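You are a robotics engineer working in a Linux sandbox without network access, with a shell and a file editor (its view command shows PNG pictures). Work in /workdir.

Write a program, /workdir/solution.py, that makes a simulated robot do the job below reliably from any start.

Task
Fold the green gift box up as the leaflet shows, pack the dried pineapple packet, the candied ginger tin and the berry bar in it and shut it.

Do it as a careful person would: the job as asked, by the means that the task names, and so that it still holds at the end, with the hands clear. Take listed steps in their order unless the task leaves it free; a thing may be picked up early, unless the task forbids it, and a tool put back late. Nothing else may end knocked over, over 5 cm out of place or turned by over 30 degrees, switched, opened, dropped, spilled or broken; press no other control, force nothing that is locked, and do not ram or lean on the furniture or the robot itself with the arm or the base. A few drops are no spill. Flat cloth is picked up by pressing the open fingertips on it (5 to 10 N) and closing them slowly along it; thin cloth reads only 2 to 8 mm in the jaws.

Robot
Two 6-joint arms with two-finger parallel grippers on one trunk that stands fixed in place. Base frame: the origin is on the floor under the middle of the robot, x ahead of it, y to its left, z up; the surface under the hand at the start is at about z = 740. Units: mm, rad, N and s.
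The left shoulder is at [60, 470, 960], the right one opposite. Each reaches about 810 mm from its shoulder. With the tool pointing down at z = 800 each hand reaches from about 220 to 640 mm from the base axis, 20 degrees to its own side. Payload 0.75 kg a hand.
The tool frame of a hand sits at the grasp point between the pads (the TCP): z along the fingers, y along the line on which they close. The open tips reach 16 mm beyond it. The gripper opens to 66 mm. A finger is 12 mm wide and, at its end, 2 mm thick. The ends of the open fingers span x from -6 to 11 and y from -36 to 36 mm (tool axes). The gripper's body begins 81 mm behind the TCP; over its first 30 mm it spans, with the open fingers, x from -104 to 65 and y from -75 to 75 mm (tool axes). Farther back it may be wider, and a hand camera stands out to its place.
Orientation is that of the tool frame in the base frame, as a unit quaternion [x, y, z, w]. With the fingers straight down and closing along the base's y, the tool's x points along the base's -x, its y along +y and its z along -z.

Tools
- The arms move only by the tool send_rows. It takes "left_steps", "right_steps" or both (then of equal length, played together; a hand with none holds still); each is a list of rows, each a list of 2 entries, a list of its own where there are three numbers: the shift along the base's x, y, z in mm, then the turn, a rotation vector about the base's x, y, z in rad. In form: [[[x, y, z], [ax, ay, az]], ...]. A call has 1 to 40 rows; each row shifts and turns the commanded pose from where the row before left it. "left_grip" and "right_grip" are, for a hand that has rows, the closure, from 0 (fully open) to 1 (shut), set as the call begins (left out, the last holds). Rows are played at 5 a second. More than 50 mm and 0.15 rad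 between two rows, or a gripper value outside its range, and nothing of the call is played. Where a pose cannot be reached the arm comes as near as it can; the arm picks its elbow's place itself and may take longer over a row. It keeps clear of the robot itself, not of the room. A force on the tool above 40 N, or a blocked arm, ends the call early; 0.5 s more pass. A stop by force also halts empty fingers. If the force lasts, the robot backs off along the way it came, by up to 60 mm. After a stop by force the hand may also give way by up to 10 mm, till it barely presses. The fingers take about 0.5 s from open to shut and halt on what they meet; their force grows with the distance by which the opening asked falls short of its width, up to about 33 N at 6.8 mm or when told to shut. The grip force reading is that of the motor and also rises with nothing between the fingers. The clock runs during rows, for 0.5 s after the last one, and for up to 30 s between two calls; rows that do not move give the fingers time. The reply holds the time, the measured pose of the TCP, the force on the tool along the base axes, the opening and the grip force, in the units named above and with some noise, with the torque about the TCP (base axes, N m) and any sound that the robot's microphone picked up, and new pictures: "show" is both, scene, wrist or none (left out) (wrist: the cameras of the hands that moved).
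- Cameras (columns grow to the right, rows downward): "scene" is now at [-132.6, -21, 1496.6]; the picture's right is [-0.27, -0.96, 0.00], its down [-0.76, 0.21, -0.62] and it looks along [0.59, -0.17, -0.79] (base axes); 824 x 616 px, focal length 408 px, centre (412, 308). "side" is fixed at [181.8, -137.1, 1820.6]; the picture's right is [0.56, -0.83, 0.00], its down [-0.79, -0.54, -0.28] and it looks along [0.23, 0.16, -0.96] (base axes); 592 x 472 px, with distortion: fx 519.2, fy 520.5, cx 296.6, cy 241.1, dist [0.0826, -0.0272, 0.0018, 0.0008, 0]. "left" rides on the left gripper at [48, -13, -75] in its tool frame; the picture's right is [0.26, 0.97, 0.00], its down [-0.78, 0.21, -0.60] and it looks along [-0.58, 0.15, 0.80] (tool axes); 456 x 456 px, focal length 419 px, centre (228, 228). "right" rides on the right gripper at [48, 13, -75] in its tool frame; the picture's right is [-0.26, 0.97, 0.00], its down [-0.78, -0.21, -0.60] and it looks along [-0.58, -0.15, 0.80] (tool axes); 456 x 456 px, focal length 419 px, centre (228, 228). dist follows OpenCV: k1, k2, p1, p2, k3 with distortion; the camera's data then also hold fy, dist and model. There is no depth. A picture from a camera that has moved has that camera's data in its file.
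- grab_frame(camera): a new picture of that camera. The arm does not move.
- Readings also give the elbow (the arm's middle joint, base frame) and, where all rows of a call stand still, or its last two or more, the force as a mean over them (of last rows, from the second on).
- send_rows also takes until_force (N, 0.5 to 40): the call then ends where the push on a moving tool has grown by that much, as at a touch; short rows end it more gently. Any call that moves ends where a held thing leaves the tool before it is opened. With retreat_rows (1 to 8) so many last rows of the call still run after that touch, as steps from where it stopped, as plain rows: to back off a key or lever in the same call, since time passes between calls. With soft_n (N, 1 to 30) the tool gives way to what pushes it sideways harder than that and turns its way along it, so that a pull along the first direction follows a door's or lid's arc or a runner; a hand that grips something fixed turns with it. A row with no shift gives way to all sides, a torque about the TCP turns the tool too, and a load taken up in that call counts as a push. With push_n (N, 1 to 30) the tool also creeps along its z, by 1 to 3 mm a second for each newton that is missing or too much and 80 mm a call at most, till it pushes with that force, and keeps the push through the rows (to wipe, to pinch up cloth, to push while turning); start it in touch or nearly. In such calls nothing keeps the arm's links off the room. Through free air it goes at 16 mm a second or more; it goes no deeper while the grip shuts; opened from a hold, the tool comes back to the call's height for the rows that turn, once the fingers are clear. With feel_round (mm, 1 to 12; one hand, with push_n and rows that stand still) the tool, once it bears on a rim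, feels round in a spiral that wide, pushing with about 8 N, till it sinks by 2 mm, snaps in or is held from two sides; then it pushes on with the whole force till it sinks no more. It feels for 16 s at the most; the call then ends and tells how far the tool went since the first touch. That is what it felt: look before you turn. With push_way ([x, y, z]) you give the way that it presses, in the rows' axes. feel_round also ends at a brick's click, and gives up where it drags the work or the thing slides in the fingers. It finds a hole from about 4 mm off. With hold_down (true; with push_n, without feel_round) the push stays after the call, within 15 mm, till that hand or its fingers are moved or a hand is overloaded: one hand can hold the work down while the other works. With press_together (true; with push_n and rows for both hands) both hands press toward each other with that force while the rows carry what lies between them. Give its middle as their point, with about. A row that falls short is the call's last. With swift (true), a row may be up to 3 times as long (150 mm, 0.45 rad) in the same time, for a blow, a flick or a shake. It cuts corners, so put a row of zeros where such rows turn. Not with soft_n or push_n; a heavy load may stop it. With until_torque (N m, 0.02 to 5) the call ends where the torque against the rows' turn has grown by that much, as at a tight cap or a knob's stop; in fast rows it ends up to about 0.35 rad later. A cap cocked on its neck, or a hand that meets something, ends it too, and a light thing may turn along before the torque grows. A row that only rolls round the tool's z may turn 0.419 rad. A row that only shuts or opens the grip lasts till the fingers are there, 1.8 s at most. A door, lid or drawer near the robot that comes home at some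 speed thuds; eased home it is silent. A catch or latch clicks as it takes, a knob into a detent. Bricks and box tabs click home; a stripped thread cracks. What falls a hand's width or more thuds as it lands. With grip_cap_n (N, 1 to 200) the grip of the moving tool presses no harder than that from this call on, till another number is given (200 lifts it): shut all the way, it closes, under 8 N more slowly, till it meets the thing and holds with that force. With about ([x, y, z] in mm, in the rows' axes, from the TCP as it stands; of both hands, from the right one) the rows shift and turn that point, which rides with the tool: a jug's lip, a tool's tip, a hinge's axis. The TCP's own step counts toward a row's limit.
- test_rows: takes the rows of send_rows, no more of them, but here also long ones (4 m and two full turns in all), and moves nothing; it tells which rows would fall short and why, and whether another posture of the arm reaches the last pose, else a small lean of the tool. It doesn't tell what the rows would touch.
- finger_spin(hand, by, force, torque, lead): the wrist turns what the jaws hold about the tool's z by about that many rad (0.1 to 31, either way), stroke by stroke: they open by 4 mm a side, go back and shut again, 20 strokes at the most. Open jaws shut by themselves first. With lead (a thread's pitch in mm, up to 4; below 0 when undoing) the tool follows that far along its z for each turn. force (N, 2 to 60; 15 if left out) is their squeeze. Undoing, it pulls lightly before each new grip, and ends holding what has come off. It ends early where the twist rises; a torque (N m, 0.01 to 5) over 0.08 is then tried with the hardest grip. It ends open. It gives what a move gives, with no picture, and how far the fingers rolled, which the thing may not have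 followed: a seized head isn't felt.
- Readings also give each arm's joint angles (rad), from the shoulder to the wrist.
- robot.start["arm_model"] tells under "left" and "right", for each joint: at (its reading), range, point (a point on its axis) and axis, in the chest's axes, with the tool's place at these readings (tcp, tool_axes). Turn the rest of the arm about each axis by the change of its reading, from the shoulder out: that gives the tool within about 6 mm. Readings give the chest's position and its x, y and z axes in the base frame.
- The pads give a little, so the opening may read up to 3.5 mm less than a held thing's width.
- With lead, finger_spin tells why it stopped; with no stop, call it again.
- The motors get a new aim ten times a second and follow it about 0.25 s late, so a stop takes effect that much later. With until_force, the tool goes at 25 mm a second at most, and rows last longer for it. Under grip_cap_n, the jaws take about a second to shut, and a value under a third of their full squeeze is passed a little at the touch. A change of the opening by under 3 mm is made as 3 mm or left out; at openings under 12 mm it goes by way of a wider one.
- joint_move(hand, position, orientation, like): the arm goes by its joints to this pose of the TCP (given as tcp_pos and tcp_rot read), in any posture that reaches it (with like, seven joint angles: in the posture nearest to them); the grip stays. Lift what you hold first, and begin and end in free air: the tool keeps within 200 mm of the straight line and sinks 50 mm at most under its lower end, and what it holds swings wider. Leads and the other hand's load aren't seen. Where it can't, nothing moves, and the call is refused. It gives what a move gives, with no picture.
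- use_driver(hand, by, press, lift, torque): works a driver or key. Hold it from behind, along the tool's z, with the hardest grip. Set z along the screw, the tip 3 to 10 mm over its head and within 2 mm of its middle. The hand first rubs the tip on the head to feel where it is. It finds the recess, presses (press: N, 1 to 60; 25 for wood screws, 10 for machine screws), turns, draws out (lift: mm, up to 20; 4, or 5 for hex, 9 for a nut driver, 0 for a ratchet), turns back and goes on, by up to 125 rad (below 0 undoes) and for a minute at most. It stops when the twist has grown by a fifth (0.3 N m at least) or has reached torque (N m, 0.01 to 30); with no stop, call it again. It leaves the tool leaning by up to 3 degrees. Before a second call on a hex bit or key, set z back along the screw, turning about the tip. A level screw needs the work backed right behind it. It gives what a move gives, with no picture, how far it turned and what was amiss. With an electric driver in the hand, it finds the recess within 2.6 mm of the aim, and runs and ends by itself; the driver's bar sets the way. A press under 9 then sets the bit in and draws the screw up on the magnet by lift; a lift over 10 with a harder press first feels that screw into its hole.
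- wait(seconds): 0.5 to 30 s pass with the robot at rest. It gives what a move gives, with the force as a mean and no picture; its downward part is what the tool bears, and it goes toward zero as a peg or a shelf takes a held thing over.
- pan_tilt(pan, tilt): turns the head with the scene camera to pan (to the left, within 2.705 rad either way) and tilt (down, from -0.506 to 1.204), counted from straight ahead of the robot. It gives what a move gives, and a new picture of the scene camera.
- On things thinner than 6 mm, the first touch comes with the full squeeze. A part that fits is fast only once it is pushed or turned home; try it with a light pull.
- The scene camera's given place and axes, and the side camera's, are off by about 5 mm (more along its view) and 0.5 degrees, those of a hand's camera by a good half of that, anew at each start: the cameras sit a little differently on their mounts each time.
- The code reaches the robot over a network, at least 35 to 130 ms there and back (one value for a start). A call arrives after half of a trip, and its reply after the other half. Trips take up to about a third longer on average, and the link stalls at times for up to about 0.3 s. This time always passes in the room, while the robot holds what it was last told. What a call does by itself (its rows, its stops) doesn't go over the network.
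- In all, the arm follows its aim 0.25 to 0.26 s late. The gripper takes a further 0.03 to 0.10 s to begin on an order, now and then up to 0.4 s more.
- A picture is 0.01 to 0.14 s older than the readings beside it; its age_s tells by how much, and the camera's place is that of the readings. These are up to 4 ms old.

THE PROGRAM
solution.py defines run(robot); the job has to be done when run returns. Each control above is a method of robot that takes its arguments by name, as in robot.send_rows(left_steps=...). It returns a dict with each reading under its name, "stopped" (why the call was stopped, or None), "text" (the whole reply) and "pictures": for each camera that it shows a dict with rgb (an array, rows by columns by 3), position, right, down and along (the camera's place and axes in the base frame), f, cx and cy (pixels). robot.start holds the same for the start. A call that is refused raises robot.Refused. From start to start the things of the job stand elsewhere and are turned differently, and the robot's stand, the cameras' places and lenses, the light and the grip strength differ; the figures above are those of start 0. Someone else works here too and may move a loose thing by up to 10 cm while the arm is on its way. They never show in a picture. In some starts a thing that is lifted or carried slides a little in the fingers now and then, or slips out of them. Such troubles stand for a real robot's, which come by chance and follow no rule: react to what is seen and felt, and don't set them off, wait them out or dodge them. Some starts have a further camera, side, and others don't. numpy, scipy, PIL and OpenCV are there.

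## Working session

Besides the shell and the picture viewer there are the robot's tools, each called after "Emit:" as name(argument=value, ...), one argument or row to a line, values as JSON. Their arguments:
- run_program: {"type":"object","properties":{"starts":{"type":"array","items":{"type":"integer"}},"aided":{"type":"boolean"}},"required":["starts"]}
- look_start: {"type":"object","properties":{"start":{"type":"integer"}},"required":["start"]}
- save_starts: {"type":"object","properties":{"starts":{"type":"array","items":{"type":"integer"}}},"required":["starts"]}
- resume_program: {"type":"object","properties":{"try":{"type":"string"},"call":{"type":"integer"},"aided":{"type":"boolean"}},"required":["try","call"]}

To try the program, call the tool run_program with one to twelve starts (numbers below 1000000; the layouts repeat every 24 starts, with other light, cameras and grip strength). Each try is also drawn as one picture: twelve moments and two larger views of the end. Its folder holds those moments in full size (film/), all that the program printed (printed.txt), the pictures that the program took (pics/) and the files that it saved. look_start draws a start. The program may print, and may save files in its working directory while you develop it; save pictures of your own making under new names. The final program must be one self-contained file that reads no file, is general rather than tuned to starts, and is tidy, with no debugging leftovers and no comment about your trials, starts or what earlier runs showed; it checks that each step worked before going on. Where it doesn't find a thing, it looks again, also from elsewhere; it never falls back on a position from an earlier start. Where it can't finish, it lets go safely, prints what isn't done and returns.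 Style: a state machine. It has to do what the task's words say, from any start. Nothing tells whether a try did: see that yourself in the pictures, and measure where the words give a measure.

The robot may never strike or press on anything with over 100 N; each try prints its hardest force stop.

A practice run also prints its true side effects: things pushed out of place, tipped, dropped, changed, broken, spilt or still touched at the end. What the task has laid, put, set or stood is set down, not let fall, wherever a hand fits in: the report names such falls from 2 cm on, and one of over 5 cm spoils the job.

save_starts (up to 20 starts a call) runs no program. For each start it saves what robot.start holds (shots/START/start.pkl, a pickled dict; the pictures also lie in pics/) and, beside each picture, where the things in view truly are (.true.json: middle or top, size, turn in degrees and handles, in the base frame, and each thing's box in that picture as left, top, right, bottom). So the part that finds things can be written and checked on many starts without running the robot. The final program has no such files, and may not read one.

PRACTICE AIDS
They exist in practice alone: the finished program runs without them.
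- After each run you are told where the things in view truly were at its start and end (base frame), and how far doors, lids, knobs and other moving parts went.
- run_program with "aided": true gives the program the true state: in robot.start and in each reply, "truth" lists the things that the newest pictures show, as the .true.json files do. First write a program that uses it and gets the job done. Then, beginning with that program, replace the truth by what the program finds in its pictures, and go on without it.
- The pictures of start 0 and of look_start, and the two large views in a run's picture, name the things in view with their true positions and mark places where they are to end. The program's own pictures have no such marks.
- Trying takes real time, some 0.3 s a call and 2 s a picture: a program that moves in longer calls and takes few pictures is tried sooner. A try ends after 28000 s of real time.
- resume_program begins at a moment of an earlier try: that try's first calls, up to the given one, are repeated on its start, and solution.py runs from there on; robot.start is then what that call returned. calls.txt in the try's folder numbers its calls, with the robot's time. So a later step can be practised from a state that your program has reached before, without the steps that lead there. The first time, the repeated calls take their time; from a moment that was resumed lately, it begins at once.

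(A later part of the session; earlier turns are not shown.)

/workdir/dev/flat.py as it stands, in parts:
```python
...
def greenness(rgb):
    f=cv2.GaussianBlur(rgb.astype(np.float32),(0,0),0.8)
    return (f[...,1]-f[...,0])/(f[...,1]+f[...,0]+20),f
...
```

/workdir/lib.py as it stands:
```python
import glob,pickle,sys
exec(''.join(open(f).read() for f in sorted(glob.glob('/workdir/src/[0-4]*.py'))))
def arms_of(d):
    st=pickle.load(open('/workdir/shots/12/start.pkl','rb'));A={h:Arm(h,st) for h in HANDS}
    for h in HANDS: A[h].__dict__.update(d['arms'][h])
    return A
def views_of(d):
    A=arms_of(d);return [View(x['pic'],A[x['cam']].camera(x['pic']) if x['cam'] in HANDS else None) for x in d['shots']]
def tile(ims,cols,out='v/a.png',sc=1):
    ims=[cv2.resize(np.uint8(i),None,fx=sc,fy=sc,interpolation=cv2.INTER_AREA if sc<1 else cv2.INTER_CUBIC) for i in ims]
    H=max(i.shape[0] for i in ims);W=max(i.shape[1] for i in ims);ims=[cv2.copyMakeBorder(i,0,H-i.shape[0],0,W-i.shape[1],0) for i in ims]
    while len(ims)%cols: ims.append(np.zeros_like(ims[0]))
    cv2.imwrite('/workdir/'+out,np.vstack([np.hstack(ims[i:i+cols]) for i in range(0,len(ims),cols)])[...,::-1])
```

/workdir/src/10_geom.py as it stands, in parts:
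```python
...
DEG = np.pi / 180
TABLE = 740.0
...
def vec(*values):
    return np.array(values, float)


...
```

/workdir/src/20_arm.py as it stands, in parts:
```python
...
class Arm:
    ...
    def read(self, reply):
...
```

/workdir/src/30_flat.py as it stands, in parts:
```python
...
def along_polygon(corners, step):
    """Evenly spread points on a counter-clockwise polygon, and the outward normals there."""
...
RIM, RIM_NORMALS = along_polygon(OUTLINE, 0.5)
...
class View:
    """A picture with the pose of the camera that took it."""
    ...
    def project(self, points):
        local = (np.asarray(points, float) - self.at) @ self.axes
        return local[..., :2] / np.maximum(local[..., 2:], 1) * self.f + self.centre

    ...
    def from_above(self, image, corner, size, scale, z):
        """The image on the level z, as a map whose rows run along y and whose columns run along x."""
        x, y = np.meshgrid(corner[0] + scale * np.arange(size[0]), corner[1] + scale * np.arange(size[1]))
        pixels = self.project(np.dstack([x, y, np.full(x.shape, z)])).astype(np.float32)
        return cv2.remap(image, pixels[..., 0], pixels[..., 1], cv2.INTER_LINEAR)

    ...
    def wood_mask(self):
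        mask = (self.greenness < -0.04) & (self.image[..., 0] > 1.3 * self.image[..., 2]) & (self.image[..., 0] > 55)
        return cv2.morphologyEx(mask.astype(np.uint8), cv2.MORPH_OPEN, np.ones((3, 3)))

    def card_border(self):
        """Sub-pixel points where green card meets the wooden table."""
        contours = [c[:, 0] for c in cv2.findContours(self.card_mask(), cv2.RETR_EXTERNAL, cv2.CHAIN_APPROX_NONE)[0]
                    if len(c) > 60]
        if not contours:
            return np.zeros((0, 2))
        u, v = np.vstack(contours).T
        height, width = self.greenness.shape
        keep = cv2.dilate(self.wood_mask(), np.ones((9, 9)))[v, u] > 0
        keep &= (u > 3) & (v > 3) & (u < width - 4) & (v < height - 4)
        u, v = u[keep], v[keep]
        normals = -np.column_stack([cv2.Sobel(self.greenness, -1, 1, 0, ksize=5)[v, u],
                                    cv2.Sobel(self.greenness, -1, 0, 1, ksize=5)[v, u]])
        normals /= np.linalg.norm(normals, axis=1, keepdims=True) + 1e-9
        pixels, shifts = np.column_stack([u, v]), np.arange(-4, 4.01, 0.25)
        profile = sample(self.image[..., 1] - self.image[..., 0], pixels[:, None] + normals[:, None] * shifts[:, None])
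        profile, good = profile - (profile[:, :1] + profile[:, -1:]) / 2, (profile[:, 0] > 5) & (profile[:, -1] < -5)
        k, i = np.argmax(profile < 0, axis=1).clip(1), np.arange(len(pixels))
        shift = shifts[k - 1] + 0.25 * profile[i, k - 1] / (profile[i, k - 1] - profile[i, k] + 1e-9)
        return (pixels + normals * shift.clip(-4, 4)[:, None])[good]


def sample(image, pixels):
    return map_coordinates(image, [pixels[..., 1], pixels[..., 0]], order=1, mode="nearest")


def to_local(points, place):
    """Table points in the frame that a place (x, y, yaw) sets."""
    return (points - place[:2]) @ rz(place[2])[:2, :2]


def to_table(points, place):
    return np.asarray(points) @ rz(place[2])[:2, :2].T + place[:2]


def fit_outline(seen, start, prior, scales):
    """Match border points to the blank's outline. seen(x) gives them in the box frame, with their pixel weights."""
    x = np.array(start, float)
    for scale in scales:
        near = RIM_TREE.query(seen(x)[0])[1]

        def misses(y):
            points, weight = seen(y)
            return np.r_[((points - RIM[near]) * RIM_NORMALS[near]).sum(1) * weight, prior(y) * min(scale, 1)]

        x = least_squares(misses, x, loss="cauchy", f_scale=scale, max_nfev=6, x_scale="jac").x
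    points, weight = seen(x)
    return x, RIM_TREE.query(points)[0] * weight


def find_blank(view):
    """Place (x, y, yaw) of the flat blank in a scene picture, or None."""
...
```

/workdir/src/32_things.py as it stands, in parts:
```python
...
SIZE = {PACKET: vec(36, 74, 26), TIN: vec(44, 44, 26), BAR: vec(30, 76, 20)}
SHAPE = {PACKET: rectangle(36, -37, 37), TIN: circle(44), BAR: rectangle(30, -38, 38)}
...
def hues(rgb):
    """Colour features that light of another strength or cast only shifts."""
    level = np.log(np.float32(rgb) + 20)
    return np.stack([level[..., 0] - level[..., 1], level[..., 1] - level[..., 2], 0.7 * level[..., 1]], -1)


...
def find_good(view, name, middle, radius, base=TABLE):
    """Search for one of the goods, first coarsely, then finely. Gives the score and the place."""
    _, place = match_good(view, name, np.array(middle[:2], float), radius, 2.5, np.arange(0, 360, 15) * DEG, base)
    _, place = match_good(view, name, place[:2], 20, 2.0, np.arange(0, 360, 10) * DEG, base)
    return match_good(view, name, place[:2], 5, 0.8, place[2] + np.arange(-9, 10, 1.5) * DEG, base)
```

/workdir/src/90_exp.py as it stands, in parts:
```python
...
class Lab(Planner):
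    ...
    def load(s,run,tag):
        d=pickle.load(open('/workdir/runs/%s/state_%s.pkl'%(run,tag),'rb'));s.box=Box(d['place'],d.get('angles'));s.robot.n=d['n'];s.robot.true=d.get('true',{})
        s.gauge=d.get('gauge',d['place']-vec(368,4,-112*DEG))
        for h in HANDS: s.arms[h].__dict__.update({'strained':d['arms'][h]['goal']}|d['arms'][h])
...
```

```bash
cd /workdir; cat >> src/32_things.py <<'E'


def good_surface(name, place, base=TABLE):
    outline = to_table(along_polygon(SHAPE[name], 5)[0], place)
    rings = [(outline, z) for z in np.linspace(0, SIZE[name][2], 4)] + [((outline + place[:2]) / 2, SIZE[name][2])]
    return np.vstack([np.column_stack([ring, np.full(len(ring), base + z)]) for ring, z in rings])


# The wooden parts holder with its steel posts, which mirror the table: blocks counted from its purple marker.
HOLDER_BLOCKS = np.array([[(-115, -50, 0), (85, 50, 24)], [(45, -50, 0), (85, 50, 36)], [(-102, -12, 0), (2, 12, 58)],
                          [(59, -34, 0), (73, -20, 180)], [(59, 20, 0), (73, 34, 180)]], float)


class Bench:
    """The table's top and the heights of what stands on it, carved out of pictures in which the bare wood shows."""

    CELL, CORNER, CELLS = 6.0, vec(170, -660), (100, 205)
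    LEVELS = np.arange(4, 200, 8.0)

    def __init__(self, views, blank, goods):
        x, y = np.meshgrid(*(self.CORNER[k] + self.CELL * np.arange(self.CELLS[k]) for k in (0, 1)))
        self.cells = np.dstack([x, y])
        solid = np.ones((len(self.LEVELS),) + x.shape, bool)
        for view in views:
            bare = view.bare_mask(blank)
            for level, z in zip(solid, self.LEVELS):
                level &= self.mapped(view, bare, z) < 128
        _, parts, sizes, _ = cv2.connectedComponentsWithStats(cv2.erode(np.uint8(~solid[0]), np.ones((3, 3))))
        wood = np.argwhere(parts == 1 + np.argmax(sizes[1:, cv2.CC_STAT_AREA]))[:, ::-1]
        self.top = cv2.fillConvexPoly(np.zeros(x.shape, np.uint8), cv2.convexHull(wood), 1) > 0
        self.near_edge = np.median([x[k][row].min() for k, row in enumerate(self.top) if row.any()])
        solid &= x > self.near_edge + 2 * self.CELL
        for name, place in goods.items():
            solid &= outside(SHAPE[name], to_local(self.cells, place)) > 14
        solid[3:] &= np.cumprod(solid[3:], axis=0) > 0
        self.height = (solid * (self.LEVELS[:, None, None] + 6)).max(0)
        self.holder = self.find_holder(views)
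        for low, high in HOLDER_BLOCKS if self.holder is not None else []:
            local = to_local(self.cells, self.holder)
            inside = ((local > low[:2] - 3) & (local < high[:2] + 3)).all(2)
            self.height[inside] = np.maximum(self.height[inside], high[2])
        taken = np.uint8(self.height == 0)
        self.free = self.CELL * (cv2.distanceTransform(taken, cv2.DIST_L2, 5) - 0.5)
        lowest = cv2.erode(self.height, np.ones((3, 3)))
        sparse = np.indices(x.shape).sum(0) % 2 == 0
        self.points = np.vstack([
            np.column_stack([x[shown], y[shown], TABLE + np.minimum(z, self.height[shown])])
            for z in np.arange(10, 210, 12) for shown in [(self.height > z - 12) & (self.height > 0) & (lowest <= z) & sparse]])

    def mapped(self, view, image, z):
        return view.from_above(image, self.CORNER, self.CELLS, self.CELL, TABLE + z)

    def find_holder(self, views):
        """Place of the holder's purple marker, with x pointing away from its green and yellow ones; or None."""
        votes = 0
        for view in views:
            red, green, blue = np.moveaxis(view.image / (view.image.sum(2, keepdims=True) + 30), 2, 0)
            shades = np.dstack([np.minimum(red, blue) - green, green - red, np.minimum(green - 2.2 * blue, green - 0.7 * red)])
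            votes += view.from_above(shades.clip(0, 0.06), self.CORNER, 3 * np.array(self.CELLS), 2, TABLE + 46)
        votes = cv2.GaussianBlur(votes, (0, 0), 3)
        _, purple, _, where = cv2.minMaxLoc(votes[..., 0])
        yaws = np.arange(0, 360) * DEG
        back = -np.column_stack([np.cos(yaws), np.sin(yaws)])
        row = np.sqrt(sample(votes[..., 1], where + 25 * back) * sample(votes[..., 2], where + 50 * back))
        if min(purple, row.max()) < 0.002:
            return None
        return np.r_[self.CORNER + 2 * np.array(where), yaws[np.argmax(row)]]

    def room(self, points):
        """How far points of the table's top lie from the nearest thing on it."""
        return sample(self.free, (np.asarray(points)[..., :2] - self.CORNER) / self.CELL)
E
python3 - <<'E'
s=open('/workdir/src/30_flat.py').read()
s=s.replace('''    def card_border(self):''','''    def bare_mask(self, blank):
        """Pixels that show the bare table or the flat blank on it."""
        red, _, blue = np.moveaxis(self.image, 2, 0)
        warmth, wood = (red - blue) / (red + blue + 20), self.wood_mask() > 0
        if not wood.any():
            return np.zeros(wood.shape, np.uint8)
        usual = np.median(warmth[wood]), np.median(self.greenness[wood])
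        bare = (warmth > 0.45 * usual[0]) & (warmth < usual[0] + 0.22) & (abs(self.greenness - usual[1]) < 0.09)
        bare = cv2.erode(np.uint8(bare & (red > 45)) * 255, np.ones((3, 3)))
        rim = np.column_stack([to_table((RIM + 8 * RIM_NORMALS)[::8], blank), np.full(len(RIM[::8]), TABLE)])
        return cv2.fillPoly(bare, [np.int32(self.project(rim))], 255)

    def card_border(self):''')
s=s.replace('''def fit_outline(''','''def outside(outline, points):
    """How far points lie outside a convex counter-clockwise outline, by its nearest side; negative inside."""
    sides = np.roll(outline, -1, axis=0) - outline
    normals = sides[:, ::-1] * (1, -1) / np.linalg.norm(sides, axis=1, keepdims=True)
    return (points @ normals.T - (outline * normals).sum(1)).max(-1)


def fit_outline(''')
open('/workdir/src/30_flat.py','w').write(s)
E
cat > t7.py <<'E'
exec(open('/workdir/lib.py').read())
ims=[]
for k in (0,1,4,7,19,22):
    d=pickle.load(open(f'runs/071_start{k}/survey.pkl','rb'));V=views_of(d);T=d['shots'][-1]['true']
    blank=find_blank(V[0]);goods={n:find_good(V[0],n,(450,100),280)[1] for n in SIZE}
    for views in (V[:1],V):
        t=time.time();b=Bench(views,blank,goods);print(k,b.holder,b.near_edge,len(b.points),round(time.time()-t,1),d['gauge'][:2])
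        im=cv2.applyColorMap(np.uint8(b.height*1.25),cv2.COLORMAP_JET)[...,::-1].copy();im[b.height==0]=255;im[~b.top&(b.height==0)]=200
        ims.append(cv2.resize(im.transpose(1,0,2)[::-1,::-1],None,fx=2,fy=2,interpolation=0))
tile(ims,4)
E
python3 t7.py
```

```text
0 [476. 280.   0.] 218.0 12955 0.1 [1.4  5.38]
0 [470. 278.   0.] 170.0 13067 0.8 [1.4  5.38]
1 [466.   230.     0.03] 170.0 7400 0.0 [0.61 1.11]
1 [462.   228.     0.03] 170.0 4350 0.6 [0.61 1.11]
4 [472.   322.     0.03] 206.0 12698 0.1 [-0.55 -6.9 ]
4 [468.   320.     0.02] 176.0 13353 0.7 [-0.55 -6.9 ]
7 [472.   326.     6.27] 218.0 9337 0.1 [-3.23 -0.63]
7 [468. 324.   0.] 188.0 6885 0.7 [-3.23 -0.63]
19 [464. 420.   0.] 224.0 12564 0.1 [4.01 0.77]
19 [470. 424.   0.] 170.0 12237 0.7 [4.01 0.77]
22 [582.   222.     0.03] 260.0 8198 0.1 [  8.6  -10.21]
22 [578.   218.     0.02] 194.0 8294 0.7 [  8.6  -10.21]
```

View /workdir/v/a.png

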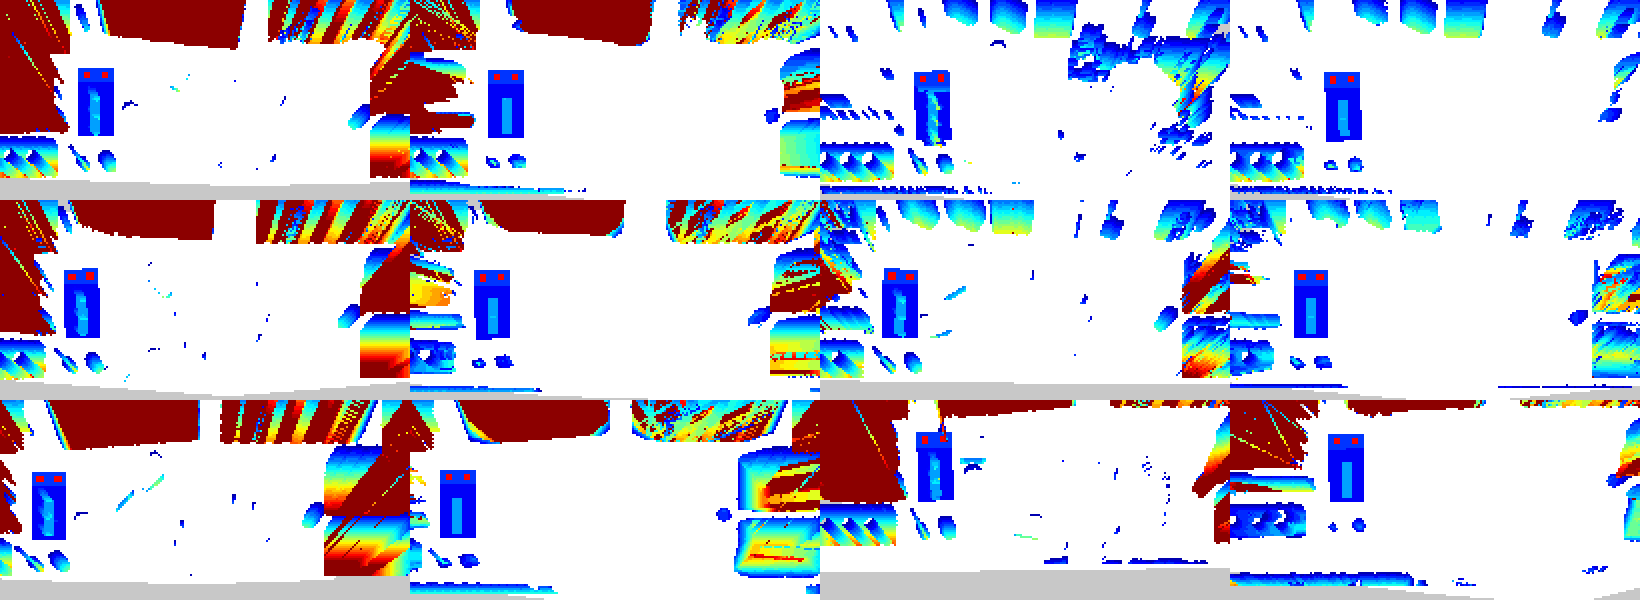

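```bash
cd /workdir; python3 - <<'E'
exec(open('/workdir/lib.py').read())
import os
for k in sorted(int(x) for x in os.listdir('shots'))[::3]:
    st=pickle.load(open(f'shots/{k}/start.pkl','rb'));v=View(st['pictures']['scene'])
    im=v.from_above(v.image,(150,-650),(160,310),4,TABLE);h=hues(im);wood=v.from_above(v.wood_mask(),(150,-650),(160,310),4,TABLE)>0;wood[:,120:]=0;wood[:50]=0;wood[250:]=0
    w=h[...,0]+h[...,1];m=np.median(w[wood]);hist=np.histogram((w-m)[im[...,1]>70],np.arange(-.9,.31,.075))[0]
    prof=np.log(np.median(im[60:260,:,0],axis=0)+10);e=150+4*np.argmax((prof[2:]-prof[:-2])[:60])+4
    print(k,round(m,2),round(np.median(h[...,0][wood]),2),hist//50,e)
E
```

```text
0 0.48 0.19 [  0   0   0   0  14  96  23  83  86  18  74 108  86 112  13   0] 226
3 0.46 0.19 [  0   0   0   0   0   0  13  38  13   8  67 101  48   1   0   0] 250
6 0.56 0.23 [  0   0   0   0  97  23  80  97  22  11  48 126 174  38   1   0] 210
9 0.58 0.26 [  0   0   0   0  93  14  15  68  28  26  88 107 100  96   3   1] 258
12 0.59 0.26 [  0   0   0   8  90  21 100  80  19  41 104 101 154  10   0   0] 218
15 0.47 0.2 [  0   0   0   0  90  17  76  65  22  17  70 126 168  23   0   0] 250
18 0.49 0.2 [  0   0   0   0  32  84  26  61  28  11  64 101  91 119  13   0] 302
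21 0.54 0.21 [  0   0   0  24  72  18 153  42  19  39 109  97 142   4   1   0] 214
124 0.5 0.22 [  0   0   0   0  18   4  22  99  14  10  82  92 105  44   0   0] 218
427 0.47 0.21 [  0   0   0   0  77  26  33 103  22  13  77 124 109  37   0   0] 202
730 0.54 0.24 [  0   0   0   0  85  24  52 120  19  12  55 107 148  56   0   0] 218
1033 0.5 0.21 [  0   0   0   0  11  78  27 121  30  12  46 111 124  72   0   0] 218
1336 0.5 0.21 [  0   0   0   0  71  52  34  74  30  16  69 100 118 103   5   0] 250
1639 0.54 0.22 [  0   0   0   0  99  20  68 100  25  22  90 124 176  34   1   1] 226
1942 0.55 0.23 [  0   0   0   0  98  23  37  73  18   9  54 102 172 104   2   0] 290
```

```bash
cd /workdir; python3 - <<'E'
s=open('/workdir/src/30_flat.py').read()
a=s.index('        red, _, blue = np.moveaxis(self.image, 2, 0)\n        warmth');b=s.index('        rim = np.column_stack([to_table((RIM + 8')
s=s[:a]+'''        warmth, wood = np.log((self.image[..., 0] + 20) / (self.image[..., 2] + 20)), self.wood_mask() > 0
        bare = np.zeros(wood.shape, np.uint8)
        if wood.mean() > 0.1:
            bare = wood & (abs(warmth - np.percentile(warmth[wood], 75)) < 0.25)
            bare &= abs(self.greenness - np.percentile(self.greenness[wood], 35)) < 0.09
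            bare = cv2.erode(np.uint8(bare) * 255, np.ones((3, 3)))
'''+s[b:]
s=s.replace("(RIM + 8 * RIM_NORMALS)[::8]","(RIM + 10 * RIM_NORMALS)[::8]")
s=s.replace("return cv2.fillPoly(bare, [np.int32(self.project(rim))], 255)","return cv2.fillConvexPoly(bare, cv2.convexHull(np.int32(self.project(rim))), 255)")
open('/workdir/src/30_flat.py','w').write(s)
s=open('/workdir/src/32_things.py').read()
a=s.index('        _, parts, sizes');b=s.index('        solid &= x > self.near_edge')
s=s[:a]+'''        profile = np.log(np.median(self.mapped(views[0], views[0].image[..., 0], 0)[40:180], axis=0) + 10)
        self.near_edge = x[0, 1 + np.argmax(profile[2:40] - profile[:38])]
'''+s[b:]
s=s.replace("        self.holder = self.find_holder(views)","        self.height = cv2.morphologyEx(self.height, cv2.MORPH_OPEN, np.ones((3, 3)))\n        self.holder = self.find_holder(views)")
s=s.replace('''"""The table's top and the heights of what stands on it, carved out of pictures in which the bare wood shows."""''','''"""The heights of what stands on the table, carved out of views of the bare wood; the scene view comes first."""''')
open('/workdir/src/32_things.py','w').write(s)
E
sed -i 's/;im\[~b.top&(b.height==0)\]=200/;im[b.cells[...,0]<b.near_edge]=200/' t7.py; python3 t7.py
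```

```text
0 [476. 280.   0.] 224.0 10374 0.1 [1.4  5.38]
0 [470. 278.   0.] 224.0 10701 0.7 [1.4  5.38]
1 [466.   230.     0.03] 218.0 11233 0.1 [0.61 1.11]
1 [462.   228.     0.03] 218.0 9819 0.7 [0.61 1.11]
4 [472.   322.     0.03] 218.0 10657 0.1 [-0.55 -6.9 ]
4 [468.   320.     0.02] 218.0 10440 0.7 [-0.55 -6.9 ]
7 [472.   326.     6.27] 218.0 11065 0.1 [-3.23 -0.63]
7 [468. 324.   0.] 218.0 10870 0.7 [-3.23 -0.63]
19 [464. 420.   0.] 224.0 10579 0.1 [4.01 0.77]
19 [470. 424.   0.] 224.0 10330 0.7 [4.01 0.77]
22 [582.   222.     0.03] 308.0 7047 0.1 [  8.6  -10.21]
22 [578.   218.     0.02] 308.0 6437 0.8 [  8.6  -10.21]
```

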